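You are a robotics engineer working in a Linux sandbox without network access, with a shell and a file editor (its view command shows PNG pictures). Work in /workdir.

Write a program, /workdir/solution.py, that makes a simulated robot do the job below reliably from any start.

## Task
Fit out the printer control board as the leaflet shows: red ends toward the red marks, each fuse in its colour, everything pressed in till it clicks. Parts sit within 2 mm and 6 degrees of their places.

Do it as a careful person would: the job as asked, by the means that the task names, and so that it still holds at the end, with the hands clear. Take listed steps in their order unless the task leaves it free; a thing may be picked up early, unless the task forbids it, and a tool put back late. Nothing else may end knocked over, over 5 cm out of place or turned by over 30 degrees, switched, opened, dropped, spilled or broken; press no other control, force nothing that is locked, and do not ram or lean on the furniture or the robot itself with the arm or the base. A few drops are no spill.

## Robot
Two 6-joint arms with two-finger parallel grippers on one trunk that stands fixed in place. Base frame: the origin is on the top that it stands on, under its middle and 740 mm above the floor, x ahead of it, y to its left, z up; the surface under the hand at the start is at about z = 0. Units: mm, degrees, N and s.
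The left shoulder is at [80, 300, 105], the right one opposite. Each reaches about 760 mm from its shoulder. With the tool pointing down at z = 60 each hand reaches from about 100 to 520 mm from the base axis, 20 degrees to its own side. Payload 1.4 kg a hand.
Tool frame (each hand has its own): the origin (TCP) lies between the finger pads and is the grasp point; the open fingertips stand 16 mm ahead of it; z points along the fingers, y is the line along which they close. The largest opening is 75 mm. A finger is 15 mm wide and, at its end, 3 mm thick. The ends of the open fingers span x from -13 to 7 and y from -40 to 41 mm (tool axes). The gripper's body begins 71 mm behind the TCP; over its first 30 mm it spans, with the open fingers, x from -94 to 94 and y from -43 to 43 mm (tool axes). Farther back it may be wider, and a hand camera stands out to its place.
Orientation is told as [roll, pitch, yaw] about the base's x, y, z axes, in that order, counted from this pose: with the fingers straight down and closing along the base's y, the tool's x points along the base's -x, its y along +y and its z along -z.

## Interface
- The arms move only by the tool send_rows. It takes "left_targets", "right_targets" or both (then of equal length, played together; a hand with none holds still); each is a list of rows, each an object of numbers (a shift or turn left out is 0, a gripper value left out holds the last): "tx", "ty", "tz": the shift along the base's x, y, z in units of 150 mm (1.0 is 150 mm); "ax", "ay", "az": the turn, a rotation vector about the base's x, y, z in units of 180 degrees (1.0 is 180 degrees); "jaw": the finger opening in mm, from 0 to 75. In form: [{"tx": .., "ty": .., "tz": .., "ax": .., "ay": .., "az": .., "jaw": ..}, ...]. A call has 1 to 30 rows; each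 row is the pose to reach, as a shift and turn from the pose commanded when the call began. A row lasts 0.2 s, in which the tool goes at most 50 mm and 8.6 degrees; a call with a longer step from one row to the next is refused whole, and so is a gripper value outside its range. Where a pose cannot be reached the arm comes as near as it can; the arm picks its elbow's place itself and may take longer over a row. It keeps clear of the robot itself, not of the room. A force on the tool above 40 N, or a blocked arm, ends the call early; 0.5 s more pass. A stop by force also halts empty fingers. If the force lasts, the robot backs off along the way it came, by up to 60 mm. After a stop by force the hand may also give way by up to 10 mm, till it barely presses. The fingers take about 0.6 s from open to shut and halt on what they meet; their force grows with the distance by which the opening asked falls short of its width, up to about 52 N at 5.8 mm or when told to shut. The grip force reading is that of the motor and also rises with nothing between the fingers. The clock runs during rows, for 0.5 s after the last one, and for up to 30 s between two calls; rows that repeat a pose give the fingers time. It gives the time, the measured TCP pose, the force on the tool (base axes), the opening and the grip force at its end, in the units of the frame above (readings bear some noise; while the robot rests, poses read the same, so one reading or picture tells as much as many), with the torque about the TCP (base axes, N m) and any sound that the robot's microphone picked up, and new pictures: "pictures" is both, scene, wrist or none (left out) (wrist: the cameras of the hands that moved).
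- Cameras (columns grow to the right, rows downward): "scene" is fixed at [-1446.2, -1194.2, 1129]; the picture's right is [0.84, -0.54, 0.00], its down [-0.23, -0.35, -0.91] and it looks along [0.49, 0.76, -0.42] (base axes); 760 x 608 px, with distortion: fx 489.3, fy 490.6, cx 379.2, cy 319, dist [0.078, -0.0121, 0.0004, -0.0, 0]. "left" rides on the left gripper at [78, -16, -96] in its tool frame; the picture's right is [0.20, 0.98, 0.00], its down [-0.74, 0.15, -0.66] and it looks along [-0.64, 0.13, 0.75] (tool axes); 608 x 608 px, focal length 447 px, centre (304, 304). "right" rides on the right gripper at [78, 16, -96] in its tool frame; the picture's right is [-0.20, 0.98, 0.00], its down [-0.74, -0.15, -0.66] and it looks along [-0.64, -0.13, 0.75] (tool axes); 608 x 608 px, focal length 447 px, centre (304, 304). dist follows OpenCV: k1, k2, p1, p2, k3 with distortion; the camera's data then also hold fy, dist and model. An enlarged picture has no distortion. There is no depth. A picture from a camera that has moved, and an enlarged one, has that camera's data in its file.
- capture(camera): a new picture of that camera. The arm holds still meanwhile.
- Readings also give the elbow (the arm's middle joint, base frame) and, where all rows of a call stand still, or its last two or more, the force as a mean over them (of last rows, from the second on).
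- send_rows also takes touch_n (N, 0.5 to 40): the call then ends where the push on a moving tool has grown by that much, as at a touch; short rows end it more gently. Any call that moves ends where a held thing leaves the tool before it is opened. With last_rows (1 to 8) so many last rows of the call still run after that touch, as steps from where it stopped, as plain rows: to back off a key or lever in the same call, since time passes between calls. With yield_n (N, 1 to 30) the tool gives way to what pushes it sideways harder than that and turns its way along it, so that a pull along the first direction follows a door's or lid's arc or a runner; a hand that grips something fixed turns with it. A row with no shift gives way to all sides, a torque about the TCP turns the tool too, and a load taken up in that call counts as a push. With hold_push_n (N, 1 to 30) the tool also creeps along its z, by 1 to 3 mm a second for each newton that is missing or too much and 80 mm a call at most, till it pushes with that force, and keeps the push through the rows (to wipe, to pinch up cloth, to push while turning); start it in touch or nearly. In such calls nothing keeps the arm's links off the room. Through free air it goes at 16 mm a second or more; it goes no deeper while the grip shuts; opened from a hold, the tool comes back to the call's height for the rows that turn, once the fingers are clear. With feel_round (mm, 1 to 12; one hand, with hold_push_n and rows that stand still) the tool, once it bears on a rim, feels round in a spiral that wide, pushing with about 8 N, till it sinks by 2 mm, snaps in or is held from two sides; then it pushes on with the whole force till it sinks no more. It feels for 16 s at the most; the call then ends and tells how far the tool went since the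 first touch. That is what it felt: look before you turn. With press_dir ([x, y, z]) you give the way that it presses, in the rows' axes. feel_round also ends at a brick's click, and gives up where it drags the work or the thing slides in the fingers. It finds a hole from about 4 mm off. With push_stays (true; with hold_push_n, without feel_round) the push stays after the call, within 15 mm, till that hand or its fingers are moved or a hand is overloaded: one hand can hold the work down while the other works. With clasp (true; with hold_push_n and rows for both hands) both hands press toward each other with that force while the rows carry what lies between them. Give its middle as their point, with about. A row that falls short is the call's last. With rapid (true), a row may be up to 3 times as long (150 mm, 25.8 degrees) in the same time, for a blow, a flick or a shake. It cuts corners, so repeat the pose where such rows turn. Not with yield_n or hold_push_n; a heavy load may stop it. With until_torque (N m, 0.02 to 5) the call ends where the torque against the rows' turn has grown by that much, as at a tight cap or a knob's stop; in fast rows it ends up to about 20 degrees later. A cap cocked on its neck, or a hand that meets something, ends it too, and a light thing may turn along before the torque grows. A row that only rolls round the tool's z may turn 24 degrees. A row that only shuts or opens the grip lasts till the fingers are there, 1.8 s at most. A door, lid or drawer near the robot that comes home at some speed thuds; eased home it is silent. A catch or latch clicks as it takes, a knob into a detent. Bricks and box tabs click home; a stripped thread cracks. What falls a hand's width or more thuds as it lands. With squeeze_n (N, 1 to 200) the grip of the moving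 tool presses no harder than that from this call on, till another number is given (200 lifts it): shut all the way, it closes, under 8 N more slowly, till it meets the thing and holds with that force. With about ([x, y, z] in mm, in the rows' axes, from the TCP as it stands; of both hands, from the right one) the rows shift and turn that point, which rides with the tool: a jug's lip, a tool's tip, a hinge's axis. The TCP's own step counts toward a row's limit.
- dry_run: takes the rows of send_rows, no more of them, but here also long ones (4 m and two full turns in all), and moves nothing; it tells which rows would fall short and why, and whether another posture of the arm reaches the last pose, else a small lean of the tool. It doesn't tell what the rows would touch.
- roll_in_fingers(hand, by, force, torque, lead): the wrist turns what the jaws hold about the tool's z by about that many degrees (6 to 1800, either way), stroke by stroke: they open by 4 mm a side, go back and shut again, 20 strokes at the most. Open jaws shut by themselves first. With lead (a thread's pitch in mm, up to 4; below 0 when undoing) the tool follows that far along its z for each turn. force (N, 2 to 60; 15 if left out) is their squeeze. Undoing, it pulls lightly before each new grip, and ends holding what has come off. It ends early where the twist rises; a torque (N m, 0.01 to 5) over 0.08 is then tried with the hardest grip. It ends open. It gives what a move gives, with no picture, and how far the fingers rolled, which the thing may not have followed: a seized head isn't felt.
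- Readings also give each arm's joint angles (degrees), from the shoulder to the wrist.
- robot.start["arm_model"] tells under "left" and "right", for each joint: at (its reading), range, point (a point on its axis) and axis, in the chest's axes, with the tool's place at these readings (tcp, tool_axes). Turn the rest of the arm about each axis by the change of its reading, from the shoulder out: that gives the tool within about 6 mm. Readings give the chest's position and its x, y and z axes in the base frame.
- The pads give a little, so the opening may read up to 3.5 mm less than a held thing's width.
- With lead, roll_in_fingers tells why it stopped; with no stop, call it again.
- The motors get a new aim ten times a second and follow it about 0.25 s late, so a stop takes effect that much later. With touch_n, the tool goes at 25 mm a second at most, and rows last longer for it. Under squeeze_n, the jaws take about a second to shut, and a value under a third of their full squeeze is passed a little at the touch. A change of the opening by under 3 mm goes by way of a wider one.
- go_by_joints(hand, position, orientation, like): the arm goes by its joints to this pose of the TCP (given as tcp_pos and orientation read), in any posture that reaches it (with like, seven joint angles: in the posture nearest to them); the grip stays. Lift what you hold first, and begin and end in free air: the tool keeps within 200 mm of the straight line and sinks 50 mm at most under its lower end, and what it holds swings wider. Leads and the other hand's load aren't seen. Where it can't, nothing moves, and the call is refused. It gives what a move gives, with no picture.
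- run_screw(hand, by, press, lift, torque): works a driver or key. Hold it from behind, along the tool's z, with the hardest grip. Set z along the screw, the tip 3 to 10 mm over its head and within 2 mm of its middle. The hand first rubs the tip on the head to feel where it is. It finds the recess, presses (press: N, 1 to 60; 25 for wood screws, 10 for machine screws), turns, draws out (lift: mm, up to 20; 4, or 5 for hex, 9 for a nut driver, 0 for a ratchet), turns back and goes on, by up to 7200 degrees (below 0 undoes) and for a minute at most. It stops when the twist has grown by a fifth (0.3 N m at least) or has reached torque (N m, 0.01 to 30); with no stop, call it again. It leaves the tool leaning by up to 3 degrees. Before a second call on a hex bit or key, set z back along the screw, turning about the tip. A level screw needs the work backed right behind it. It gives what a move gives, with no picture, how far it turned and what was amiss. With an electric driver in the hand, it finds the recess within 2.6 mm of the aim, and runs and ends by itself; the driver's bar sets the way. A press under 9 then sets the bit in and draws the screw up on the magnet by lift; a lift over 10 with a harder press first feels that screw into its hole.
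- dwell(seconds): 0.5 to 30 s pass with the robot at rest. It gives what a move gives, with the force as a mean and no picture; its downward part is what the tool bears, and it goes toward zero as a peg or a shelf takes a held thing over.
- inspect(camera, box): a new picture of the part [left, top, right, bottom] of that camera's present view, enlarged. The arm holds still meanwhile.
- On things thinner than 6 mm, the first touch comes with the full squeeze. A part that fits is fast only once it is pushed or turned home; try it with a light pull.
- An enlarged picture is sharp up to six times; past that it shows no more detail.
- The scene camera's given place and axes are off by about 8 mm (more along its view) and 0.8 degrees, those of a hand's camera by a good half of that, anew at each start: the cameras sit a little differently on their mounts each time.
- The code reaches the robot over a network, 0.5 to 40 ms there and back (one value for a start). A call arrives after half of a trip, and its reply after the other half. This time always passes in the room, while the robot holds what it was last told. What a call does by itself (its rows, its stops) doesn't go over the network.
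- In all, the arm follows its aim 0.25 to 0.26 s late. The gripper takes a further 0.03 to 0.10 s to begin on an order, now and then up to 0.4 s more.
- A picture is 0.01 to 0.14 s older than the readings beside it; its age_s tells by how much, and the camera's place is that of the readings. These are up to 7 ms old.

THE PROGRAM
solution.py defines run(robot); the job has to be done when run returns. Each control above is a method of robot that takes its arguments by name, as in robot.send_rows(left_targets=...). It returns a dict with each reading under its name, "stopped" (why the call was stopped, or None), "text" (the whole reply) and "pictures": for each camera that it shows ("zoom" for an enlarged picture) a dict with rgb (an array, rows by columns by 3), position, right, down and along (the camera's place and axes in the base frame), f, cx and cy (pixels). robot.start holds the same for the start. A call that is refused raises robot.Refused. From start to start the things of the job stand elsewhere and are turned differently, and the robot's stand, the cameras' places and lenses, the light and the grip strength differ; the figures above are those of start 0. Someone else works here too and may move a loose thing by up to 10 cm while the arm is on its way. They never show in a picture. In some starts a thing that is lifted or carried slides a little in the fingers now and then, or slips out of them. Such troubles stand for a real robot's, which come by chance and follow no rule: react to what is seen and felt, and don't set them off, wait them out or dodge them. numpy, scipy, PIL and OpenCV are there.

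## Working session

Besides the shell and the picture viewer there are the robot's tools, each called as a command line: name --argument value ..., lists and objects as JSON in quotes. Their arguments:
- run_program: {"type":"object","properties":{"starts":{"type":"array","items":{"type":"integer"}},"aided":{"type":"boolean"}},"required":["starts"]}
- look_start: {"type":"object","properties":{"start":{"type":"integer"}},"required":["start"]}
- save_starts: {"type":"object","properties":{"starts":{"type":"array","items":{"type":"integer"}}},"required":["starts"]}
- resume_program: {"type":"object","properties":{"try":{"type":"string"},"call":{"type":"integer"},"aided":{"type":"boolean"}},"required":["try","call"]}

Start 0 reads:
clock: 0.0
left_tcp_pos: [398.2, 297.2, 134.9]
left_orientation: [-0.3, -0.1, 0.2]
left_ft_force: [-0.5, -1.1, -0.2]
left_moment: [-0.02, -0.04, -0.01]
left_grip_width: 74.9
left_grip_force: 0.0
left_joint angles: [0.3, 25.0, 0.0, 71.7, 83.2, 89.7, 0.5]
left_elbow: [190.5, 300.2, 343.0]
right_tcp_pos: [398.8, -297.4, 131.1]
right_orientation: [0.3, -0.3, -0.2]
right_ft_force: [-0.1, 0.1, 0.3]
right_moment: [0.03, -0.02, -0.02]
right_grip_width: 75.1
right_grip_force: 0.0
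right_joint angles: [0.2, 24.8, 0.0, 72.8, 82.1, 89.7, 0.5]
right_elbow: [193.3, -297.1, 343.8]
chest position: [0.0, -0.0, 105.1]
chest axes: [[1.0, 0.0, 0.0], [0.0, 1.0, 0.0], [0.0, 0.0, 1.0]]
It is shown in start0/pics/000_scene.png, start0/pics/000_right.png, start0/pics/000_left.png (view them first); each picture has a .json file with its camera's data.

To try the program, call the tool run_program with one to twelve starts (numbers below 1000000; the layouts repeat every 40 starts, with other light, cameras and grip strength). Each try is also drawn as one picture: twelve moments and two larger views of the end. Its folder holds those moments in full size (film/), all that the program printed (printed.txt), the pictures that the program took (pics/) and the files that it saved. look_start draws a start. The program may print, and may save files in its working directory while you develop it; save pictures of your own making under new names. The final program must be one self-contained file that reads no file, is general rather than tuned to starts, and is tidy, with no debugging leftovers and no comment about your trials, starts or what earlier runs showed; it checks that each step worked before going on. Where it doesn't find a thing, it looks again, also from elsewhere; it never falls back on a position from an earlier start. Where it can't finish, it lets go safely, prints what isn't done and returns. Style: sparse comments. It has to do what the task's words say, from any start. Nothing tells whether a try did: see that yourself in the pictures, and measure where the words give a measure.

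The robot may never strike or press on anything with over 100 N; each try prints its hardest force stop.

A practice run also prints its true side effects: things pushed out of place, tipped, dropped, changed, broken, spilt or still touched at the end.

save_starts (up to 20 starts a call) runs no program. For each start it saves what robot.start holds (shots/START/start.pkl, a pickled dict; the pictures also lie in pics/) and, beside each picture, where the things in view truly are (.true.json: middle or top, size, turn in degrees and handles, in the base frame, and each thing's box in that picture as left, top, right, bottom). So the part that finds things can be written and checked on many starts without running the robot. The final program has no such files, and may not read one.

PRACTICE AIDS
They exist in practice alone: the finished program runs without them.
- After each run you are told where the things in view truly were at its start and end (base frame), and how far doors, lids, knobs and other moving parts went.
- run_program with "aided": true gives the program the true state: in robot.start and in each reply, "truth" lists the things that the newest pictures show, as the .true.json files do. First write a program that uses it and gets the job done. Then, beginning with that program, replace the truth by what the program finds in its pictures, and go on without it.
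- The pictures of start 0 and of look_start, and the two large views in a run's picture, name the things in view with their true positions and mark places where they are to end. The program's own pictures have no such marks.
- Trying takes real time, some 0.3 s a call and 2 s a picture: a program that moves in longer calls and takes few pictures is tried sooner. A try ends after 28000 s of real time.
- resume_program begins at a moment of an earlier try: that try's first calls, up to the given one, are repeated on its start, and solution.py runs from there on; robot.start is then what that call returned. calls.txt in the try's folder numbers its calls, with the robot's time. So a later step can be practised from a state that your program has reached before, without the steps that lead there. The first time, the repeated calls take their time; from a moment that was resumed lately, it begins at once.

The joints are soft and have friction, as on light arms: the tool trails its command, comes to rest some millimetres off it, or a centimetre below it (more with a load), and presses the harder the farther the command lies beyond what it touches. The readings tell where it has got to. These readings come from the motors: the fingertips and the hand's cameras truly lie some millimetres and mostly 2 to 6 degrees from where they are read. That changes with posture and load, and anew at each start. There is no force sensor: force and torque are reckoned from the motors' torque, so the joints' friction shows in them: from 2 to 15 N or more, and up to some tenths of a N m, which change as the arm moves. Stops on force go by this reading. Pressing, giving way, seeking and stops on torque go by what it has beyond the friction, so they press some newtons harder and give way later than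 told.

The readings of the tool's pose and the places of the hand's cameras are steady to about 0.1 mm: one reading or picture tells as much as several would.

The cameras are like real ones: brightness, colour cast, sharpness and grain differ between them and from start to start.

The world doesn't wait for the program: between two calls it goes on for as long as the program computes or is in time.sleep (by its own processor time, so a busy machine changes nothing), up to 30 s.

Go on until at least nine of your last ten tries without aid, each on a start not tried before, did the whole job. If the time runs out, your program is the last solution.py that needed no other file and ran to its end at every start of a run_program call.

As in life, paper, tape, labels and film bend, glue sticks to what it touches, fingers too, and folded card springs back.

```bash
cd /workdir; ls -laR . | head -50; cat start0/pics/*.json; nproc; free -g; python3 -V; pip list 2>/dev/null
```

```text
.:
total 16
drwxr-xr-x  4 agent agent 4096 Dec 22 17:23 .
drwxr-xr-x 22 root  root  4096 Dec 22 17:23 ..
drwxr-xr-x  2 agent agent 4096 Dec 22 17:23 pics
drwxr-xr-x  3 agent agent 4096 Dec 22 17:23 start0

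./pics:
total 8
drwxr-xr-x 2 agent agent 4096 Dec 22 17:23 .
drwxr-xr-x 4 agent agent 4096 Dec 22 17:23 ..

./start0:
total 12
drwxr-xr-x 3 agent agent 4096 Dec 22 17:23 .
drwxr-xr-x 4 agent agent 4096 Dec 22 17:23 ..
drwxr-xr-x 2 agent agent 4096 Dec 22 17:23 pics

./start0/pics:
total 1444
drwxr-xr-x 2 agent agent   4096 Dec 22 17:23 .
drwxr-xr-x 3 agent agent   4096 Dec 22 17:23 ..
-rw-r--r-- 1 agent agent    196 Jan  1  1970 000_left.json
-rw-r--r-- 1 agent agent 439283 Jan  1  1970 000_left.png
-rw-r--r-- 1 agent agent    196 Jan  1  1970 000_right.json
-rw-r--r-- 1 agent agent 390483 Jan  1  1970 000_right.png
-rw-r--r-- 1 agent agent    273 Jan  1  1970 000_scene.json
-rw-r--r-- 1 agent agent 621111 Jan  1  1970 000_scene.png
{"position": [320.8, 281.0, 230.8], "right": [-0.2063, 0.9785, -0.0063], "down": [0.7375, 0.1597, 0.6561], "along": [0.6431, 0.1306, -0.7546], "f": 447.3, "cx": 304.0, "cy": 304.0, "age_s": 0.036}{"position": [319.5, -281.2, 227.9], "right": [0.208, 0.9781, 0.0048], "down": [0.7348, -0.1595, 0.6593], "along": [0.6456, -0.1335, -0.7519], "f": 447.3, "cx": 304.0, "cy": 304.0, "age_s": 0.041}{"position": [-1446.2, -1194.2, 1129.0], "right": [0.8391, -0.544, 0.0], "down": [-0.2264, -0.3491, -0.9093], "along": [0.4947, 0.763, -0.4161], "f": 489.3, "cx": 379.2, "cy": 319.0, "fy": 490.6, "dist": [0.078, -0.0121, 0.0004, -0.0, 0], "model": "radial", "age_s": 0.033}2
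               total        used        free      shared  buff/cache   available
Mem:               3           0           3           0           0           3
Swap:              0           0           0
Python 3.13.15
```

View /workdir/start0/pics/000_scene.png

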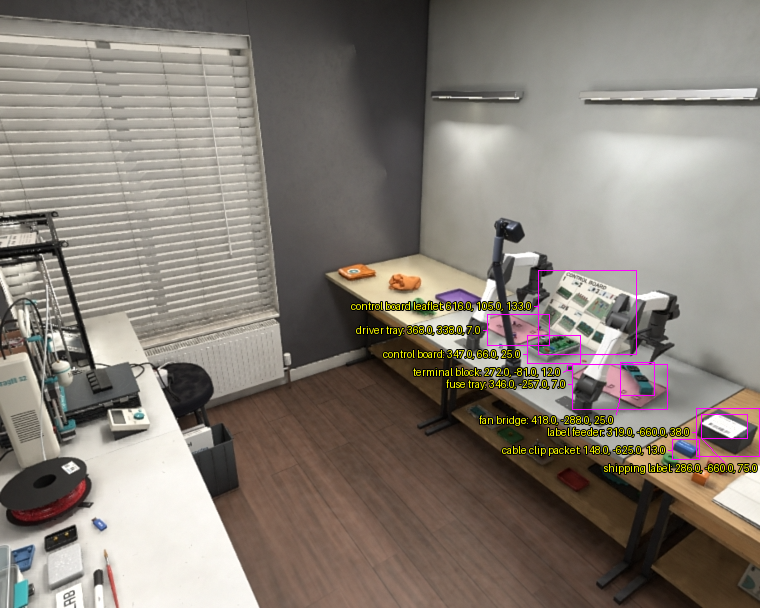

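View /workdir/start0/pics/000_right.png

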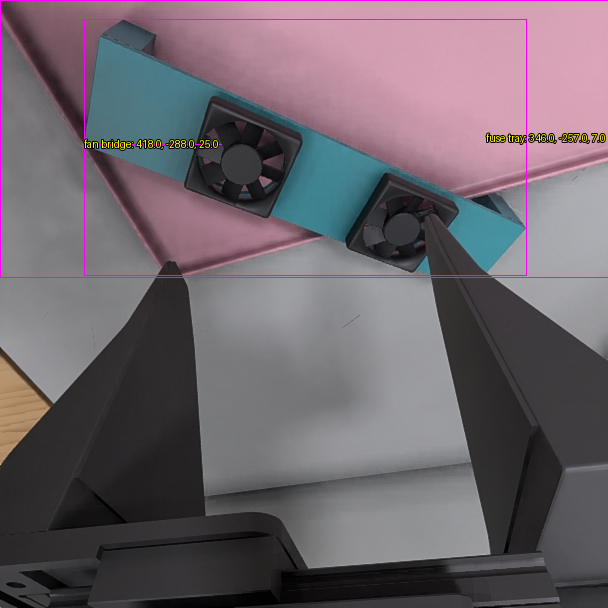

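View /workdir/start0/pics/000_left.png

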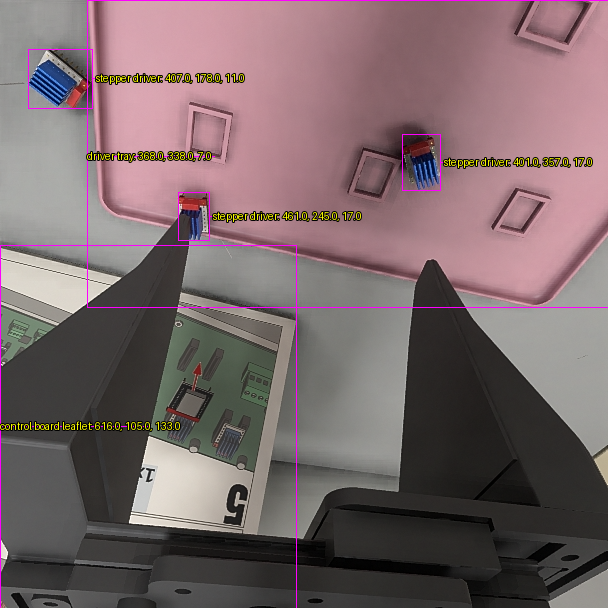

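save_starts --starts '[0,1,2,3,4,5,6,7,8,9,10,11,12,13,14,15,16,17,18,19]'

```text
shots/0: start.pkl, pics/000_scene.true.json, pics/000_right.true.json, pics/000_left.true.json
shots/1: start.pkl, pics/000_scene.true.json, pics/000_right.true.json, pics/000_left.true.json
shots/2: start.pkl, pics/000_scene.true.json, pics/000_right.true.json, pics/000_left.true.json
shots/3: start.pkl, pics/000_scene.true.json, pics/000_right.true.json, pics/000_left.true.json
shots/4: start.pkl, pics/000_scene.true.json, pics/000_right.true.json, pics/000_left.true.json
shots/5: start.pkl, pics/000_scene.true.json, pics/000_right.true.json, pics/000_left.true.json
shots/6: start.pkl, pics/000_scene.true.json, pics/000_right.true.json, pics/000_left.true.json
shots/7: start.pkl, pics/000_scene.true.json, pics/000_right.true.json, pics/000_left.true.json
shots/8: start.pkl, pics/000_scene.true.json, pics/000_right.true.json, pics/000_left.true.json
shots/9: start.pkl, pics/000_scene.true.json, pics/000_right.true.json, pics/000_left.true.json
shots/10: start.pkl, pics/000_scene.true.json, pics/000_right.true.json, pics/000_left.true.json
shots/11: start.pkl, pics/000_scene.true.json, pics/000_right.true.json, pics/000_left.true.json
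shots/12: start.pkl, pics/000_scene.true.json, pics/000_right.true.json, pics/000_left.true.json
shots/13: start.pkl, pics/000_scene.true.json, pics/000_right.true.json, pics/000_left.true.json
shots/14: start.pkl, pics/000_scene.true.json, pics/000_right.true.json, pics/000_left.true.json
shots/15: start.pkl, pics/000_scene.true.json, pics/000_right.true.json, pics/000_left.true.json
shots/16: start.pkl, pics/000_scene.true.json, pics/000_right.true.json, pics/000_left.true.json
shots/17: start.pkl, pics/000_scene.true.json, pics/000_right.true.json, pics/000_left.true.json
shots/18: start.pkl, pics/000_scene.true.json, pics/000_right.true.json, pics/000_left.true.json
shots/19: start.pkl, pics/000_scene.true.json, pics/000_right.true.json, pics/000_left.true.json
```

save_starts --starts '[20,21,22,23,24,25,26,27,28,29,30,31,32,33,34,35,36,37,38,39]'

```text
shots/20: start.pkl, pics/000_scene.true.json, pics/000_right.true.json, pics/000_left.true.json
shots/21: start.pkl, pics/000_scene.true.json, pics/000_right.true.json, pics/000_left.true.json
shots/22: start.pkl, pics/000_scene.true.json, pics/000_right.true.json, pics/000_left.true.json
shots/23: start.pkl, pics/000_scene.true.json, pics/000_right.true.json, pics/000_left.true.json
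shots/24: start.pkl, pics/000_scene.true.json, pics/000_right.true.json, pics/000_left.true.json
shots/25: start.pkl, pics/000_scene.true.json, pics/000_right.true.json, pics/000_left.true.json
shots/26: start.pkl, pics/000_scene.true.json, pics/000_right.true.json, pics/000_left.true.json
shots/27: start.pkl, pics/000_scene.true.json, pics/000_right.true.json, pics/000_left.true.json
shots/28: start.pkl, pics/000_scene.true.json, pics/000_right.true.json, pics/000_left.true.json
shots/29: start.pkl, pics/000_scene.true.json, pics/000_right.true.json, pics/000_left.true.json
shots/30: start.pkl, pics/000_scene.true.json, pics/000_right.true.json, pics/000_left.true.json
shots/31: start.pkl, pics/000_scene.true.json, pics/000_right.true.json, pics/000_left.true.json
shots/32: start.pkl, pics/000_scene.true.json, pics/000_right.true.json, pics/000_left.true.json
shots/33: start.pkl, pics/000_scene.true.json, pics/000_right.true.json, pics/000_left.true.json
shots/34: start.pkl, pics/000_scene.true.json, pics/000_right.true.json, pics/000_left.true.json
shots/35: start.pkl, pics/000_scene.true.json, pics/000_right.true.json, pics/000_left.true.json
shots/36: start.pkl, pics/000_scene.true.json, pics/000_right.true.json, pics/000_left.true.json
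shots/37: start.pkl, pics/000_scene.true.json, pics/000_right.true.json, pics/000_left.true.json
shots/38: start.pkl, pics/000_scene.true.json, pics/000_right.true.json, pics/000_left.true.json
shots/39: start.pkl, pics/000_scene.true.json, pics/000_right.true.json, pics/000_left.true.json
```

look_start --start 1

```text
clock: 0.0
left_tcp_pos: [396.7, 297.2, 133.3]
left_orientation: [-0.3, 0.1, 0.2]
left_ft_force: [-0.3, -1.0, -0.3]
left_moment: [-0.03, 0.0, 0.03]
left_grip_width: 75.0
left_grip_force: 0.0
left_joint angles: [0.2, 24.8, 0.0, 72.4, 82.9, 89.7, 0.4]
left_elbow: [189.9, 299.7, 345.8]
right_tcp_pos: [399.1, -297.3, 131.2]
right_orientation: [0.3, -0.3, -0.4]
right_ft_force: [-0.4, -0.9, 0.3]
right_moment: [-0.02, -0.01, -0.01]
right_grip_width: 75.0
right_grip_force: 0.1
right_joint angles: [0.2, 24.8, 0.0, 72.8, 82.0, 89.7, 0.7]
right_elbow: [190.2, -297.8, 343.7]
chest position: [0.0, 0.1, 105.1]
chest axes: [[1.0, 0.0, 0.0], [0.0, 1.0, 0.0], [0.0, 0.0, 1.0]]
pictures: runs/003_start1/pics/000_scene.png, runs/003_start1/pics/000_right.png, runs/003_start1/pics/000_left.png
```

```bash
cd /workdir; for c in scene left right; do echo == $c; cat shots/0/pics/000_$c.true.json; echo; done; python3 -c "
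import pickle
d=pickle.load(open('shots/0/start.pkl','rb'))
for k,v in d.items():
    if k!='pictures': print(k,':',v)
for k,v in d['pictures'].items(): print(k,{a:(b if a!='rgb' else b.shape) for a,b in v.items()})
"; python3 -c "
import numpy, scipy, cv2, PIL; print(numpy.__version__, scipy.__version__, cv2.__version__, PIL.__version__)
import pkgutil; print([m.name for m in pkgutil.iter_modules() if 'site-packages' in str(m.module_finder)])"; which gcc cc g++
```

```text
== scene
{"time_s": 0.0, "things": [{"name": "control board", "centre": [347.0, 66.0, 25.0], "size": [215.0, 115.0, 51.0], "yaw": -2.0, "tilt": 0, "foot_top_z": [0.0, 51.0], "box": [527, 335, 580, 363]}, {"name": "stepper driver", "centre": [407.0, 178.0, 11.0], "size": [15.0, 21.0, 22.0], "yaw": -31.0, "tilt": 0, "foot_top_z": [0.0, 22.0]}, {"name": "stepper driver", "centre": [461.0, 245.0, 17.0], "size": [15.0, 21.0, 22.0], "yaw": 98.0, "tilt": 0, "foot_top_z": [6.0, 28.0]}, {"name": "stepper driver", "centre": [401.0, 357.0, 17.0], "size": [15.0, 21.0, 22.0], "yaw": 124.0, "tilt": 0, "foot_top_z": [6.0, 28.0]}, {"name": "terminal block", "centre": [272.0, -81.0, 12.0], "size": [20.0, 13.0, 23.0], "yaw": 158.0, "tilt": 0, "foot_top_z": [0.0, 23.0], "box": [567, 365, 572, 370]}, {"name": "fan bridge", "centre": [418.0, -288.0, 25.0], "size": [206.0, 44.0, 44.0], "yaw": -127.0, "tilt": 2, "foot_top_z": [0.0, 50.0], "box": [620, 362, 654, 395]}, {"name": "driver tray", "centre": [368.0, 338.0, 7.0], "size": [290.0, 220.0, 13.0], "yaw": -91.0, "tilt": 0, "foot_top_z": [0.0, 13.0], "box": [487, 314, 549, 345]}, {"name": "fuse tray", "centre": [346.0, -257.0, 7.0], "size": [290.0, 220.0, 13.0], "yaw": -85.0, "tilt": 0, "foot_top_z": [0.0, 13.0], "box": [572, 364, 667, 409]}, {"name": "control board leaflet",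 "centre": [616.0, 105.0, 133.0], "size": [420.0, 193.0, 265.0], "yaw": -95.0, "tilt": 0, "foot_top_z": [0.0, 265.0], "box": [538, 270, 636, 354]}, {"name": "label feeder", "centre": [319.0, -660.0, 38.0], "size": [120.0, 118.0, 75.0], "yaw": -90.0, "tilt": 0, "foot_top_z": [0.0, 75.0], "box": [696, 408, 759, 456]}, {"name": "shipping label", "centre": [286.0, -660.0, 75.0], "size": [91.0, 100.0, 0.0], "yaw": -90.0, "tilt": 0, "foot_top_z": [74.0, 76.0], "box": [701, 414, 747, 438]}, {"name": "cable clip packet", "centre": [148.0, -625.0, 13.0], "size": [56.0, 40.0, 26.0], "yaw": -86.0, "tilt": 0, "foot_top_z": [0.0, 26.0], "box": [672, 439, 699, 459]}]}
== left
{"time_s": 0.0, "things": [{"name": "control board", "centre": [347.0, 66.0, 25.0], "size": [215.0, 115.0, 51.0], "yaw": -2.0, "tilt": 0, "foot_top_z": [0.0, 51.0]}, {"name": "stepper driver", "centre": [407.0, 178.0, 11.0], "size": [15.0, 21.0, 22.0], "yaw": -31.0, "tilt": 0, "foot_top_z": [0.0, 22.0], "box": [28, 49, 92, 108]}, {"name": "stepper driver", "centre": [461.0, 245.0, 17.0], "size": [15.0, 21.0, 22.0], "yaw": 98.0, "tilt": 0, "foot_top_z": [6.0, 28.0], "box": [178, 192, 209, 240]}, {"name": "stepper driver", "centre": [401.0, 357.0, 17.0], "size": [15.0, 21.0, 22.0], "yaw": 124.0, "tilt": 0, "foot_top_z": [6.0, 28.0], "box": [402, 134, 440, 190]}, {"name": "terminal block", "centre": [272.0, -81.0, 12.0], "size": [20.0, 13.0, 23.0], "yaw": 158.0, "tilt": 0, "foot_top_z": [0.0, 23.0]}, {"name": "fan bridge", "centre": [418.0, -288.0, 25.0], "size": [206.0, 44.0, 44.0], "yaw": -127.0, "tilt": 2, "foot_top_z": [0.0, 50.0]}, {"name": "driver tray", "centre": [368.0, 338.0, 7.0], "size": [290.0, 220.0, 13.0], "yaw": -91.0, "tilt": 0, "foot_top_z": [0.0, 13.0], "box": [87, 0, 608, 307]}, {"name": "fuse tray",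 "centre": [346.0, -257.0, 7.0], "size": [290.0, 220.0, 13.0], "yaw": -85.0, "tilt": 0, "foot_top_z": [0.0, 13.0]}, {"name": "control board leaflet", "centre": [616.0, 105.0, 133.0], "size": [420.0, 193.0, 265.0], "yaw": -95.0, "tilt": 0, "foot_top_z": [0.0, 265.0], "box": [0, 245, 296, 608]}, {"name": "label feeder", "centre": [319.0, -660.0, 38.0], "size": [120.0, 118.0, 75.0], "yaw": -90.0, "tilt": 0, "foot_top_z": [0.0, 75.0]}, {"name": "shipping label", "centre": [286.0, -660.0, 75.0], "size": [91.0, 100.0, 0.0], "yaw": -90.0, "tilt": 0, "foot_top_z": [74.0, 76.0]}, {"name": "cable clip packet", "centre": [148.0, -625.0, 13.0], "size": [56.0, 40.0, 26.0], "yaw": -86.0, "tilt": 0, "foot_top_z": [0.0, 26.0]}]}
== right
{"time_s": 0.0, "things": [{"name": "control board", "centre": [347.0, 66.0, 25.0], "size": [215.0, 115.0, 51.0], "yaw": -2.0, "tilt": 0, "foot_top_z": [0.0, 51.0]}, {"name": "stepper driver", "centre": [407.0, 178.0, 11.0], "size": [15.0, 21.0, 22.0], "yaw": -31.0, "tilt": 0, "foot_top_z": [0.0, 22.0]}, {"name": "stepper driver", "centre": [461.0, 245.0, 17.0], "size": [15.0, 21.0, 22.0], "yaw": 98.0, "tilt": 0, "foot_top_z": [6.0, 28.0]}, {"name": "stepper driver", "centre": [401.0, 357.0, 17.0], "size": [15.0, 21.0, 22.0], "yaw": 124.0, "tilt": 0, "foot_top_z": [6.0, 28.0]}, {"name": "terminal block", "centre": [272.0, -81.0, 12.0], "size": [20.0, 13.0, 23.0], "yaw": 158.0, "tilt": 0, "foot_top_z": [0.0, 23.0]}, {"name": "fan bridge", "centre": [418.0, -288.0, 25.0], "size": [206.0, 44.0, 44.0], "yaw": -127.0, "tilt": 2, "foot_top_z": [0.0, 50.0], "box": [84, 19, 526, 275]}, {"name": "driver tray", "centre": [368.0, 338.0, 7.0], "size": [290.0, 220.0, 13.0], "yaw": -91.0, "tilt": 0, "foot_top_z": [0.0, 13.0]}, {"name": "fuse tray", "centre": [346.0,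 -257.0, 7.0], "size": [290.0, 220.0, 13.0], "yaw": -85.0, "tilt": 0, "foot_top_z": [0.0, 13.0], "box": [0, 0, 608, 277]}, {"name": "control board leaflet", "centre": [616.0, 105.0, 133.0], "size": [420.0, 193.0, 265.0], "yaw": -95.0, "tilt": 0, "foot_top_z": [0.0, 265.0]}, {"name": "label feeder", "centre": [319.0, -660.0, 38.0], "size": [120.0, 118.0, 75.0], "yaw": -90.0, "tilt": 0, "foot_top_z": [0.0, 75.0]}, {"name": "shipping label", "centre": [286.0, -660.0, 75.0], "size": [91.0, 100.0, 0.0], "yaw": -90.0, "tilt": 0, "foot_top_z": [74.0, 76.0]}, {"name": "cable clip packet", "centre": [148.0, -625.0, 13.0], "size": [56.0, 40.0, 26.0], "yaw": -86.0, "tilt": 0, "foot_top_z": [0.0, 26.0]}]}
stopped : None
text : clock: 0.0
left_tcp_pos: [398.2, 297.2, 134.9]
left_orientation: [-0.3, -0.1, 0.2]
left_ft_force: [-0.5, -1.1, -0.2]
left_moment: [-0.02, -0.04, -0.01]
left_grip_width: 74.9
left_grip_force: 0.0
left_joint angles: [0.3, 25.0, 0.0, 71.7, 83.2, 89.7, 0.5]
left_elbow: [190.5, 300.2, 343.0]
right_tcp_pos: [398.8, -297.4, 131.1]
right_orientation: [0.3, -0.3, -0.2]
right_ft_force: [-0.1, 0.1, 0.3]
right_moment: [0.03, -0.02, -0.02]
right_grip_width: 75.1
right_grip_force: 0.0
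right_joint angles: [0.2, 24.8, 0.0, 72.8, 82.1, 89.7, 0.5]
right_elbow: [193.3, -297.1, 343.8]
chest position: [0.0, -0.0, 105.1]
chest axes: [[1.0, 0.0, 0.0], [0.0, 1.0, 0.0], [0.0, 0.0, 1.0]]
clock : 0.0
left_tcp_pos : [398.2, 297.2, 134.9]
left_orientation : [-0.3, -0.1, 0.2]
left_ft_force : [-0.5, -1.1, -0.2]
left_moment : [-0.02, -0.04, -0.01]
left_grip_width : 74.9
left_grip_force : 0.0
left_joint angles : [0.3, 25.0, 0.0, 71.7, 83.2, 89.7, 0.5]
left_elbow : [190.5, 300.2, 343.0]
right_tcp_pos : [398.8, -297.4, 131.1]
right_orientation : [0.3, -0.3, -0.2]
right_ft_force : [-0.1, 0.1, 0.3]
right_moment : [0.03, -0.02, -0.02]
right_grip_width : 75.1
right_grip_force : 0.0
right_joint angles : [0.2, 24.8, 0.0, 72.8, 82.1, 89.7, 0.5]
right_elbow : [193.3, -297.1, 343.8]
chest position : [0.0, -0.0, 105.1]
chest axes : [[1.0, 0.0, 0.0], [0.0, 1.0, 0.0], [0.0, 0.0, 1.0]]
arm_model : {'left': {'at': [0.27, 24.99, 0.0, 71.73, 83.21, 89.7, 0.51], 'range': [[-148.0, 173.0], [-88.0, 118.0], [0.0, 0.0], [2.0, 175.0], [-88.0, 88.0], [2.0, 178.0], [-118.0, 118.0]], 'point': [[60.0, 300.0, -40.9], [80.0, 299.9, 0.0], [80.0, 299.9, 0.0], [191.5, 299.4, 239.3], [441.9, 298.2, 270.3], [481.4, 298.0, 196.3], [442.0, 298.0, 161.0]], 'axis': [[0.0, 0.0, -1.0], [0.0047, 1.0, 0.0], [0.0, 0.0, 0.0], [0.0047, 1.0, 0.0], [0.0047, 1.0, 0.0], [1.0, -0.0047, 0.0013], [-0.0013, 0.0052, 1.0]], 'slides': [False, False, False, False, False, False, False], 'tcp': [398.2, 297.2, 29.9], 'tool_axes': [[-1.0, -0.0042, -0.0012], [-0.0042, 1.0, -0.0052], [0.0013, -0.0052, -1.0]]}, 'right': {'at': [0.24, 24.83, 0.0, 72.82, 82.07, 89.71, 0.49], 'range': [[-148.0, 173.0], [-88.0, 118.0], [0.0, 0.0], [2.0, 175.0], [-88.0, 88.0], [2.0, 178.0], [-118.0, 118.0]], 'point': [[60.0, -300.0, -40.9], [80.0, -299.9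, 0.0], [80.0, -299.9, 0.0], [190.8, -299.4, 239.6], [441.7, -298.4, 266.5], [481.5, -298.2, 192.7], [442.2, -298.2, 157.2]], 'axis': [[0.0, 0.0, 1.0], [-0.0042, 1.0, 0.0], [0.0, 0.0, 0.0], [-0.0042, 1.0, 0.0], [-0.0042, 1.0, 0.0], [-1.0, -0.0042, -0.0049], [0.0048, 0.0051, -1.0]], 'slides': [False, False, False, False, False, False, False], 'tcp': [398.8, -297.4, 26.0], 'tool_axes': [[-1.0, 0.0043, -0.0048], [0.0043, 1.0, 0.0051], [0.0048, 0.0051, -1.0]]}}
scene {'position': array([-1446.2, -1194.2,  1129. ]), 'right': array([ 0.8391, -0.544 ,  0.    ]), 'down': array([-0.2264, -0.3491, -0.9093]), 'along': array([ 0.4947,  0.763 , -0.4161]), 'f': 489.3, 'cx': 379.2, 'cy': 319.0, 'fy': 490.6, 'dist': array([ 0.078 , -0.0121,  0.0004, -0.    ,  0.    ]), 'model': 'radial', 'age_s': 0.033, 'rgb': (608, 760, 3)}
right {'position': array([ 319.5, -281.2,  227.9]), 'right': array([0.208 , 0.9781, 0.0048]), 'down': array([ 0.7348, -0.1595,  0.6593]), 'along': array([ 0.6456, -0.1335, -0.7519]), 'f': 447.3, 'cx': 304.0, 'cy': 304.0, 'age_s': 0.041, 'rgb': (608, 608, 3)}
left {'position': array([320.8, 281. , 230.8]), 'right': array([-0.2063,  0.9785, -0.0063]), 'down': array([0.7375, 0.1597, 0.6561]), 'along': array([ 0.6431,  0.1306, -0.7546]), 'f': 447.3, 'cx': 304.0, 'cy': 304.0, 'age_s': 0.036, 'rgb': (608, 608, 3)}
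2.3.5 1.16.1 4.12.0 12.3.0
['OpenGL', 'PIL', 'absl', 'etils', 'fsspec', 'glfw', 'importlib_resources', 'mujoco', 'numpy', 'scipy', 'typing_extensions', 'zipp']which: no gcc in (/usr/local/sbin:/usr/local/bin:/usr/sbin:/usr/bin:/sbin:/bin)
which: no cc in (/usr/local/sbin:/usr/local/bin:/usr/sbin:/usr/bin:/sbin:/bin)
which: no g++ in (/usr/local/sbin:/usr/local/bin:/usr/sbin:/usr/bin:/sbin:/bin)
```

View /workdir/runs/003_start1/pics/000_scene.png

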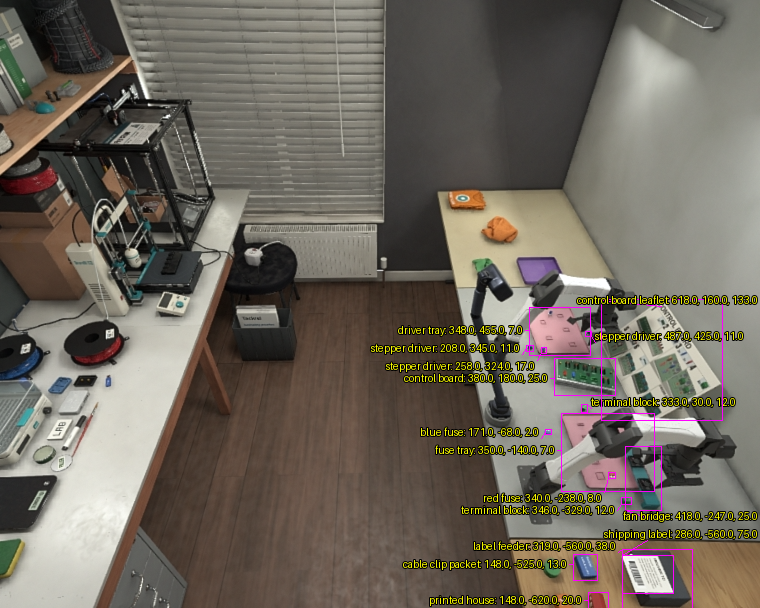

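```bash
cd /workdir; python3 -c "
import json,pickle
for s in range(40):
    t=json.load(open(f'shots/{s}/pics/000_scene.true.json'))['things']
    d=pickle.load(open(f'shots/{s}/start.pkl','rb'))
    print('==',s,d['pictures']['scene']['position'], d['left_tcp_pos'],d['right_tcp_pos'])
    for x in t:
        if x['name'] in ('label feeder','shipping label','cable clip packet','printed house'): continue
        print('   ',x['name'],[int(v) for v in x['centre']],[int(v) for v in x['size']],int(x['yaw']),x['tilt'],[int(v) for v in x['foot_top_z']],{k:v for k,v in x.items() if k not in ('name','centre','size','yaw','tilt','foot_top_z','box')} or '')
" > alltruth.txt; head -150 alltruth.txt; grep == alltruth.txt
```

```text
== 0 [-1446.2 -1194.2  1129. ] [398.2, 297.2, 134.9] [398.8, -297.4, 131.1]
    control board [347, 66, 25] [215, 115, 51] -2 0 [0, 51] 
    stepper driver [407, 178, 11] [15, 21, 22] -31 0 [0, 22] 
    stepper driver [461, 245, 17] [15, 21, 22] 98 0 [6, 28] 
    stepper driver [401, 357, 17] [15, 21, 22] 124 0 [6, 28] 
    terminal block [272, -81, 12] [20, 13, 23] 158 0 [0, 23] 
    fan bridge [418, -288, 25] [206, 44, 44] -127 2 [0, 50] 
    driver tray [368, 338, 7] [290, 220, 13] -91 0 [0, 13] 
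    fuse tray [346, -257, 7] [290, 220, 13] -85 0 [0, 13] 
    control board leaflet [616, 105, 133] [420, 193, 265] -95 0 [0, 265] 
== 1 [ -473.1 -1021.5  1529.2] [396.7, 297.2, 133.3] [399.1, -297.3, 131.2]
    control board [380, 180, 25] [215, 115, 51] -16 0 [0, 51] 
    stepper driver [208, 345, 11] [15, 21, 22] -66 0 [0, 22] 
    stepper driver [258, 324, 17] [15, 21, 22] -179 0 [6, 28] 
    stepper driver [487, 425, 11] [15, 21, 22] -137 0 [0, 22] 
    red fuse [340, -238, 8] [5, 19, 19] 83 86 [5, 12] 
    blue fuse [171, -68, 2] [5, 19, 19] -98 86 [-1, 6] 
    terminal block [346, -329, 12] [20, 13, 23] 175 0 [0, 23] 
    terminal block [333, 30, 12] [20, 13, 23] -127 0 [0, 23] 
    fan bridge [418, -247, 25] [206, 44, 44] -91 2 [0, 50] 
    fuse tray [350, -140, 7] [290, 220, 13] -90 0 [0, 13] 
    driver tray [348, 455, 7] [290, 220, 13] -90 0 [0, 13] 
    control board leaflet [618, 160, 133] [420, 193, 265] -90 0 [0, 265] 
== 2 [-1942.6  -854.4  1511.4] [397.4, 297.1, 133.1] [396.9, -297.2, 131.3]
    control board [344, 47, 25] [215, 115, 51] 5 0 [0, 51] 
    stepper driver [508, 344, 11] [15, 21, 22] 94 0 [0, 22] 
    stepper driver [505, 261, 11] [15, 21, 22] -174 0 [0, 22] 
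    wireless module [126, -158, 7] [22, 27, 14] 21 0 [0, 15] 
    fan bridge [265, -442, 25] [206, 44, 44] 65 2 [0, 50] 
    fuse tray [295, -268, 7] [290, 220, 13] -88 0 [0, 13] 
    driver tray [253, 344, 7] [290, 220, 13] -99 0 [0, 13] 
    control board leaflet [572, -15, 133] [420, 193, 265] -91 0 [0, 265] 
== 3 [-79.  -12.2 630.7] [400.1, 297.3, 108.5] [399.2, -298.0, 130.7]
    control board [244, -56, 25] [215, 115, 51] -35 0 [0, 51] 
    stepper driver [424, 357, 17] [15, 21, 22] 97 0 [6, 28] 
    stepper driver [345, 354, 17] [15, 21, 22] -91 0 [6, 28] 
    stepper driver [312, 216, 17] [15, 21, 22] 1 0 [6, 28] 
    stepper driver [289, 273, 17] [15, 21, 22] 25 0 [6, 28] 
    stepper driver [430, -17, 11] [15, 21, 22] -45 0 [0, 22] 
    red fuse [394, -247, 8] [5, 19, 19] -2 86 [5, 12] 
    blue fuse [486, -24, 2] [5, 19, 19] -137 86 [-1, 6] 
    terminal block [399, -112, 12] [20, 13, 23] 109 0 [0, 23] 
    terminal block [402, -168, 12] [20, 13, 23] -139 0 [0, 23] 
    wireless module [165, -302, 7] [22, 27, 14] 9 0 [0, 15] 
    fan bridge [389, -478, 25] [206, 44, 44] -114 2 [0, 50] 
    driver tray [364, 225, 7] [290, 220, 13] -91 0 [0, 13] 
    fuse tray [365, -376, 7] [290, 220, 13] -95 0 [0, 13] 
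    control board leaflet [616, -22, 133] [420, 193, 265] -91 0 [0, 265] 
    cloth tray [388, 675, 13] [200, 200, 25] -90 0 [0, 25] 
== 4 [ -554.1 -1082.3  1474.7] [398.7, 297.0, 131.8] [398.6, -297.9, 130.9]
    control board [283, 160, 25] [215, 115, 51] -14 0 [0, 51] 
    stepper driver [442, 370, 17] [15, 21, 22] 88 0 [6, 28] 
    stepper driver [433, 268, 11] [15, 21, 22] -110 0 [0, 22] 
    stepper driver [459, 197, 11] [15, 21, 22] -102 0 [0, 22] 
    stepper driver [353, 544, 17] [15, 21, 22] -138 0 [6, 28] 
    stepper driver [614, 422, 11] [15, 21, 22] -130 0 [0, 22] 
    terminal block [363, 28, 12] [20, 13, 23] -104 0 [0, 23] 
    terminal block [301, -207, 18] [20, 13, 23] 12 0 [6, 29] 
    wireless module [186, -84, 11] [22, 27, 14] -111 62 [-4, 27] 
    fan bridge [364, -172, 28] [206, 44, 44] -91 0 [6, 50] 
    fuse tray [314, -171, 7] [290, 220, 13] -91 0 [0, 13] 
    driver tray [348, 455, 7] [290, 220, 13] -90 0 [0, 13] 
    control board leaflet [624, 172, 133] [420, 193, 265] -89 0 [0, 265] 
== 5 [-1786.5  -892.4  1463.4] [397.2, 296.9, 132.2] [397.5, -297.6, 131.2]
    control board [259, 42, 25] [215, 115, 51] -31 0 [0, 51] 
    stepper driver [354, 338, 17] [15, 21, 22] -117 0 [6, 28] 
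    terminal block [327, -105, 18] [20, 13, 23] 48 0 [6, 29] 
    wireless module [435, -164, 13] [22, 27, 14] 148 0 [6, 21] 
    fan bridge [378, -361, 25] [206, 44, 44] 80 2 [0, 50] 
    driver tray [348, 355, 7] [290, 220, 13] -90 0 [0, 13] 
    fuse tray [348, -235, 7] [290, 220, 13] -90 0 [0, 13] 
    control board leaflet [630, 162, 133] [420, 193, 265] -90 0 [0, 265] 
== 6 [-1362.4 -1246.6  1029.3] [397.9, 297.2, 131.8] [398.4, -297.8, 131.0]
    control board [239, 141, 25] [215, 115, 51] -174 0 [0, 51] 
    stepper driver [554, 564, 11] [15, 21, 22] 36 0 [0, 22] 
    blue fuse [359, -266, 8] [5, 19, 19] -150 86 [5, 12] 
    terminal block [261, -11, 18] [20, 13, 23] 0 0 [6, 29] 
    terminal block [111, -123, 12] [20, 13, 23] -121 0 [0, 23] 
    wireless module [378, -346, 7] [22, 27, 14] -140 0 [0, 15] 
    fan bridge [447, 144, 22] [206, 44, 44] 87 0 [0, 44] 
    driver tray [348, 455, 7] [290, 220, 13] -90 0 [0, 13] 
    fuse tray [348, -135, 7] [290, 220, 13] -90 0 [0, 13] 
    control board leaflet [629, 179, 133] [420, 193, 265] -92 0 [0, 265] 
    printed pulley [48, -530, 13] [44, 44, 26] -90 0 [0, 26] 
== 7 [-96.4 -24.6 616.1] [397.2, 297.8, 132.8] [399.5, -297.2, 130.9]
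    control board [254, -161, 25] [215, 115, 51] -156 0 [0, 51] 
    stepper driver [413, 121, 17] [15, 21, 22] -178 0 [6, 28] 
    stepper driver [265, 174, 17] [15, 21, 22] -174 0 [6, 28] 
    stepper driver [430, 210, 17] [15, 21, 22] 113 0 [6, 28] 
    stepper driver [176, 14, 11] [15, 21, 22] 139 0 [0, 22] 
    stepper driver [254, 65, 17] [15, 21, 22] -158 0 [6, 28] 
    red fuse [470, -118, 2] [5, 19, 19] -100 86 [-1, 6] 
    blue fuse [344, -305, 2] [5, 19, 19] -93 86 [-1, 6] 
    terminal block [437, -164, 12] [20, 13, 23] 19 0 [0, 23] 
    terminal block [476, -255, 12] [20, 13, 23] 57 0 [0, 23] 
    wireless module [323, -562, 13] [22, 27, 14] 47 0 [6, 21] 
    fan bridge [235, -438, 25] [206, 44, 44] -178 2 [0, 50] 
    driver tray [348, 155, 7] [290, 220, 13] -90 0 [0, 13] 
    fuse tray [337, -460, 7] [290, 220, 13] -89 0 [0, 13] 
    control board leaflet [607, -216, 133] [420, 193, 265] -88 0 [0, 265] 
    cloth tray [388, 575, 13] [200, 200, 25] -90 0 [0, 25] 
== 8 [-1908.2 -1065.2  1094.8] [399.5, 297.2, 118.4] [399.2, -297.4, 131.0]
    control board [311, -57, 25] [215, 115, 51] -89 0 [0, 51] 
    stepper driver [434, 351, 17] [15, 21, 22] -164 0 [6, 28] 
    terminal block [208, -88, 12] [20, 13, 23] 113 0 [0, 23] 
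    terminal block [487, -45, 12] [20, 13, 23] 151 0 [0, 23] 
    wireless module [533, -339, 7] [22, 27, 14] 62 0 [0, 15] 
    fan bridge [344, -373, 28] [206, 44, 44] -106 0 [6, 50] 
    driver tray [341, 262, 7] [290, 220, 13] -92 0 [0, 13] 
    fuse tray [296, -359, 7] [290, 220, 13] -106 0 [0, 13] 
    control board leaflet [623, -76, 133] [420, 193, 265] -91 0 [0, 265] 
    cloth tray [388, 675, 13] [200, 200, 25] -90 0 [0, 25] 
== 9 [-92.5 -17.9 617.5] [399.0, 297.4, 131.5] [398.4, -297.9, 131.0]
    control board [303, -39, 25] [215, 115, 51] 70 0 [0, 51] 
    stepper driver [445, 75, 11] [15, 21, 22] -176 0 [0, 22] 
    stepper driver [245, 295, 8] [15, 21, 22] -179 91 [0, 16] 
    stepper driver [372, 170, 17] [15, 21, 22] 29 0 [6, 28] 
    stepper driver [459, 208, 18] [15, 21, 22] 87 3 [6, 29] 
    stepper driver [471, 8, 11] [15, 21, 22] 87 0 [0, 22] 
    red fuse [471, -105, 2] [5, 19, 19] -50 86 [-1, 6] 
    blue fuse [420, 5, 2] [5, 19, 19] -86 86 [-1, 6] 
    terminal block [228, -187, 12] [20, 13, 23] -151 0 [0, 23] 
    terminal block [163, -243, 12] [20, 13, 23] 60 0 [0, 23] 
    wireless module [89, -453, 7] [22, 27, 14] 121 0 [0, 15] 
    fan bridge [434, -430, 25] [206, 44, 44] 121 2 [0, 50] 
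    driver tray [362, 270, 7] [290, 220, 13] -90 0 [0, 13] 
    fuse tray [366, -350, 7] [290, 220, 13] -88 0 [0, 13] 
    control board leaflet [621, -22, 133] [420, 193, 265] -90 0 [0, 265] 
    cloth tray [388, 675, 13] [200, 200, 25] -90 0 [0, 25] 
== 10 [-1496.  -1079.3  1150.7] [399.1, 297.0, 123.0] [397.3, -297.4, 131.7]
    control board [332, 147, 25] [215, 115, 51] -100 0 [0, 51] 
    red fuse [441, 231, 2] [5, 19, 19] 35 86 [-1, 6] 
    terminal block [330, -83, 18] [20, 13, 23] 72 0 [6, 29] 
    wireless module [201, -160, 7] [22, 27, 14] 50 0 [0, 15] 
    fan bridge [432, -165, 28] [206, 44, 44] -98 0 [6, 50] 
    driver tray [338, 439, 7] [290, 220, 13] -83 0 [0, 13] 
    fuse tray [358, -138, 7] [290, 220, 13] -93 0 [0, 13] 
    control board leaflet [620, 161, 133] [420, 193, 265] -90 0 [0, 265] 
    printed pulley [48, -530, 13] [44, 44, 26] -90 0 [0, 26] 
== 11 [-81.2  11.1 627.8] [396.8, 297.6, 132.1] [399.2, -297.5, 130.8]
    control board [214, 51, 25] [215, 115, 51] -92 0 [0, 51] 
    stepper driver [556, 411, 11] [15, 21, 22] 61 0 [0, 22] 
    stepper driver [429, 43, 11] [15, 21, 22] 96 0 [0, 22] 
    stepper driver [543, 350, 11] [15, 21, 22] -133 0 [0, 22] 
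    stepper driver [345, 216, 17] [15, 21, 22] 18 0 [6, 28] 
    red fuse [360, 96, 2] [5, 19, 19] -179 86 [-1, 6] 
    blue fuse [121, -176, 2] [5, 19, 19] -50 86 [-1, 6] 
    terminal block [488, -70, 12] [20, 13, 23] 51 0 [0, 23] 
    terminal block [330, -133, 18] [20, 13, 23] -105 0 [6, 29] 
    wireless module [432, -40, 7] [22, 27, 14] 50 0 [0, 15] 
== 0 [-1446.2 -1194.2  1129. ] [398.2, 297.2, 134.9] [398.8, -297.4, 131.1]
== 1 [ -473.1 -1021.5  1529.2] [396.7, 297.2, 133.3] [399.1, -297.3, 131.2]
== 2 [-1942.6  -854.4  1511.4] [397.4, 297.1, 133.1] [396.9, -297.2, 131.3]
== 3 [-79.  -12.2 630.7] [400.1, 297.3, 108.5] [399.2, -298.0, 130.7]
== 4 [ -554.1 -1082.3  1474.7] [398.7, 297.0, 131.8] [398.6, -297.9, 130.9]
== 5 [-1786.5  -892.4  1463.4] [397.2, 296.9, 132.2] [397.5, -297.6, 131.2]
== 6 [-1362.4 -1246.6  1029.3] [397.9, 297.2, 131.8] [398.4, -297.8, 131.0]
== 7 [-96.4 -24.6 616.1] [397.2, 297.8, 132.8] [399.5, -297.2, 130.9]
== 8 [-1908.2 -1065.2  1094.8] [399.5, 297.2, 118.4] [399.2, -297.4, 131.0]
== 9 [-92.5 -17.9 617.5] [399.0, 297.4, 131.5] [398.4, -297.9, 131.0]
== 10 [-1496.  -1079.3  1150.7] [399.1, 297.0, 123.0] [397.3, -297.4, 131.7]
== 11 [-81.2  11.1 627.8] [396.8, 297.6, 132.1] [399.2, -297.5, 130.8]
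== 12 [-83.7  -8.2 624.5] [399.4, 297.2, 122.6] [398.8, -297.4, 131.0]
== 13 [-1937.2 -1124.7   900.6] [399.6, 296.8, 114.8] [399.1, -297.5, 130.9]
== 14 [-1164.7 -1244.3  1373.2] [398.5, 297.6, 136.0] [398.1, -297.7, 130.8]
== 15 [-1715.5  -753.7  1487. ] [399.7, 297.3, 109.6] [398.9, -297.3, 131.0]
== 16 [ -720.  -1147.1  1434.5] [397.8, 297.2, 131.8] [399.2, -297.6, 131.0]
== 17 [-97.3 -23.4 615. ] [396.9, 297.5, 132.4] [398.9, -297.8, 131.0]
== 18 [-81.   -3.2 627.2] [397.6, 297.5, 123.9] [399.7, -297.8, 130.8]
== 19 [ -641.1 -1155.3  1503.3] [398.3, 297.1, 131.6] [398.5, -297.8, 131.2]
== 20 [-85.5   1.1 622.1] [398.7, 297.1, 132.4] [399.4, -297.3, 131.3]
== 21 [-1078.  -1077.5  1460.9] [399.5, 297.1, 111.0] [398.1, -297.3, 131.1]
== 22 [-1507.1  -894.4  1487.3] [398.8, 297.3, 132.0] [398.5, -297.6, 130.9]
== 23 [-1797.1  -997.5  1029.5] [399.1, 297.4, 132.0] [399.3, -297.5, 130.9]
== 24 [-1380.8 -1286.8   813. ] [398.3, 297.1, 135.3] [399.2, -297.3, 131.1]
== 25 [-1512.3 -1213.3  1077.9] [398.7, 297.2, 132.0] [398.7, -297.6, 131.1]
== 26 [ -729.  -1071.8  1474.7] [397.1, 296.9, 131.8] [399.2, -297.9, 130.9]
== 27 [-84.3   8.8 623.9] [398.9, 297.8, 129.1] [398.2, -297.6, 130.9]
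== 28 [ -459.7 -1142.3  1454.1] [398.9, 297.0, 124.9] [398.9, -297.6, 131.1]
== 29 [-1235.8 -1336.2  1036.2] [398.8, 297.8, 132.0] [398.7, -297.6, 130.9]
== 30 [ -343.9 -1097.7  1495.8] [398.2, 297.4, 131.4] [399.9, -297.3, 130.9]
== 31 [ -846.7 -1337.    936.3] [398.3, 297.5, 134.8] [397.1, -297.7, 131.7]
== 32 [-1847.4 -1071.    859.8] [397.9, 297.3, 131.7] [398.1, -297.2, 131.0]
== 33 [-82.8   1.5 624.9] [397.2, 297.3, 132.4] [398.8, -297.0, 130.8]
== 34 [-1525.8 -1154.4  1086.1] [396.9, 297.1, 132.6] [399.0, -297.3, 130.9]
== 35 [-1575.9 -1060.2  1343.6] [398.2, 297.5, 135.7] [398.9, -297.5, 131.1]
== 36 [ -842.  -1186.   1440.2] [396.4, 297.4, 129.1] [399.8, -297.6, 130.3]
== 37 [-1918.2  -857.7  1294.2] [399.3, 297.4, 123.6] [397.8, -297.4, 131.0]
== 38 [-1341.9 -1330.8   763.7] [398.7, 297.2, 126.7] [398.2, -297.3, 130.7]
== 39 [-85.   14.1 624. ] [398.4, 297.1, 126.1] [400.2, -297.6, 130.5]
```

```bash
cd /workdir; cat > solution.py <<'EOF'
import numpy as np, pickle
from scipy.spatial.transform import Rotation as Rot
R0=np.diag([-1.,1,-1])
def show(r):
    print(r['text']); print('---')
def run(robot):
    print([a for a in dir(robot) if not a.startswith('_')])
    print(robot.start.get('truth'))
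    r=robot.go_by_joints(hand='left',position=[400,130,260],orientation=[0,-15,0]); show(r)
    r=robot.capture(camera='left'); show(r); print(r.keys())
    for b in [(0,0,304,304),(304,0,608,304),(0,200,304,504),(304,200,608,504)]:
        r=robot.inspect(camera='left',box=list(b)); show(r)
    print({k:(v if k!='rgb' else v.shape) for k,v in r['pictures']['zoom'].items()})
    r=robot.go_by_joints(hand='left',position=[350,66,200],orientation=[0,35,0]); show(r)
    r=robot.capture(camera='left'); show(r)
    print(r.get('truth'))
    r=robot.go_by_joints(hand='left',position=[350,300,200],orientation=[0,35,0]); show(r)
    r=robot.capture(camera='left'); show(r)
    r=robot.go_by_joints(hand='right',position=[300,-250,200],orientation=[0,35,0]); show(r)
    r=robot.capture(camera='right'); show(r)
    print(r.get('truth'))
    r=robot.inspect(camera='scene',box=[530,260,650,380]); show(r)
EOF
```

```text
(no output)
```

run_program --starts '[0]' --aided true

```text
start 0: the program crashed; ended at 0 s after 1 calls; force stops 0; side effects: none; picture: runs/004_start0/film.png
truly, at the start (base frame, mm): control board middle [347.0, 66.0, 25.0], turned -2.0 degrees; stepper driver middle [407.0, 178.0, 11.0], turned -31.0 degrees; stepper driver middle [461.0, 245.0, 17.0], turned 98.0 degrees; stepper driver middle [401.0, 357.0, 17.0], turned 124.0 degrees; terminal block middle [272.0, -81.0, 12.0], turned 158.0 degrees; fan bridge middle [418.0, -288.0, 25.0], turned -127.0 degrees; driver tray middle [368.0, 338.0, 7.0], turned -91.0 degrees; fuse tray middle [346.0, -257.0, 7.0], turned -85.0 degrees; control board leaflet middle [616.0, 105.0, 133.0], turned -95.0 degrees; label feeder middle [319.0, -660.0, 38.0], turned -90.0 degrees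; shipping label middle [286.0, -660.0, 75.0], turned -90.0 degrees; cable clip packet middle [148.0, -625.0, 13.0], turned -86.0 degrees
truly, at the end (base frame, mm): control board middle [347.0, 66.0, 25.0], turned -2.0 degrees; stepper driver middle [407.0, 178.0, 11.0], turned -31.0 degrees; stepper driver middle [461.0, 245.0, 17.0], turned 98.0 degrees; stepper driver middle [401.0, 357.0, 17.0], turned 124.0 degrees; terminal block middle [272.0, -81.0, 12.0], turned 158.0 degrees; fan bridge middle [418.0, -288.0, 25.0], turned -127.0 degrees; driver tray middle [368.0, 338.0, 7.0], turned -91.0 degrees; fuse tray middle [346.0, -257.0, 7.0], turned -85.0 degrees; control board leaflet middle [616.0, 105.0, 133.0], turned -95.0 degrees; label feeder middle [319.0, -660.0, 38.0], turned -90.0 degrees; shipping label middle [286.0, -660.0, 75.0], turned -90.0 degrees; cable clip packet middle [148.0, -625.0, 13.0], turned -86.0 degrees
['Refused', 'start']
[{'name': 'control board', 'centre': [347.0, 66.0, 25.0], 'size': [215.0, 115.0, 51.0], 'yaw': -2.0, 'tilt': 0, 'foot_top_z': [0.0, 51.0]}, {'name': 'stepper driver', 'centre': [407.0, 178.0, 11.0], 'size': [15.0, 21.0, 22.0], 'yaw': -31.0, 'tilt': 0, 'foot_top_z': [0.0, 22.0]}, {'name': 'stepper driver', 'centre': [461.0, 245.0, 17.0], 'size': [15.0, 21.0, 22.0], 'yaw': 98.0, 'tilt': 0, 'foot_top_z': [6.0, 28.0]}, {'name': 'stepper driver', 'centre': [401.0, 357.0, 17.0], 'size': [15.0, 21.0, 22.0], 'yaw': 124.0, 'tilt': 0, 'foot_top_z': [6.0, 28.0]}, {'name': 'terminal block', 'centre': [272.0, -81.0, 12.0], 'size': [20.0, 13.0, 23.0], 'yaw': 158.0, 'tilt': 0, 'foot_top_z': [0.0, 23.0]}, {'name': 'fan bridge', 'centre': [418.0, -288.0, 25.0], 'size': [206.0, 44.0, 44.0], 'yaw': -127.0, 'tilt': 2, 'foot_top_z':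 [0.0, 50.0]}, {'name': 'driver tray', 'centre': [368.0, 338.0, 7.0], 'size': [290.0, 220.0, 13.0], 'yaw': -91.0, 'tilt': 0, 'foot_top_z': [0.0, 13.0]}, {'name': 'fuse tray', 'centre': [346.0, -257.0, 7.0], 'size': [290.0, 220.0, 13.0], 'yaw': -85.0, 'tilt': 0, 'foot_top_z': [0.0, 13.0]}, {'name': 'control board leaflet', 'centre': [616.0, 105.0, 133.0], 'size': [420.0, 193.0, 265.0], 'yaw': -95.0, 'tilt': 0, 'foot_top_z': [0.0, 265.0]}, {'name': 'label feeder', 'centre': [319.0, -660.0, 38.0], 'size': [120.0, 118.0, 75.0], 'yaw': -90.0, 'tilt': 0, 'foot_top_z': [0.0, 75.0]}, {'name': 'shipping label', 'centre': [286.0, -660.0, 75.0], 'size': [91.0, 100.0, 0.0], 'yaw': -90.0, 'tilt': 0, 'foot_top_z': [74.0, 76.0]}, {'name': 'cable clip packet', 'centre': [148.0, -625.0, 13.0], 'size': [56.0, 40.0, 26.0], 'yaw': -86.0, 'tilt': 0, 'foot_top_z': [0.0, 26.0]}]
Traceback (most recent call last):
  File "solution.py", line 9, in run
    r=robot.go_by_joints(hand='left',position=[400,130,260],orientation=[0,-15,0]); show(r)
Refused: it found no way there; nothing moved
```

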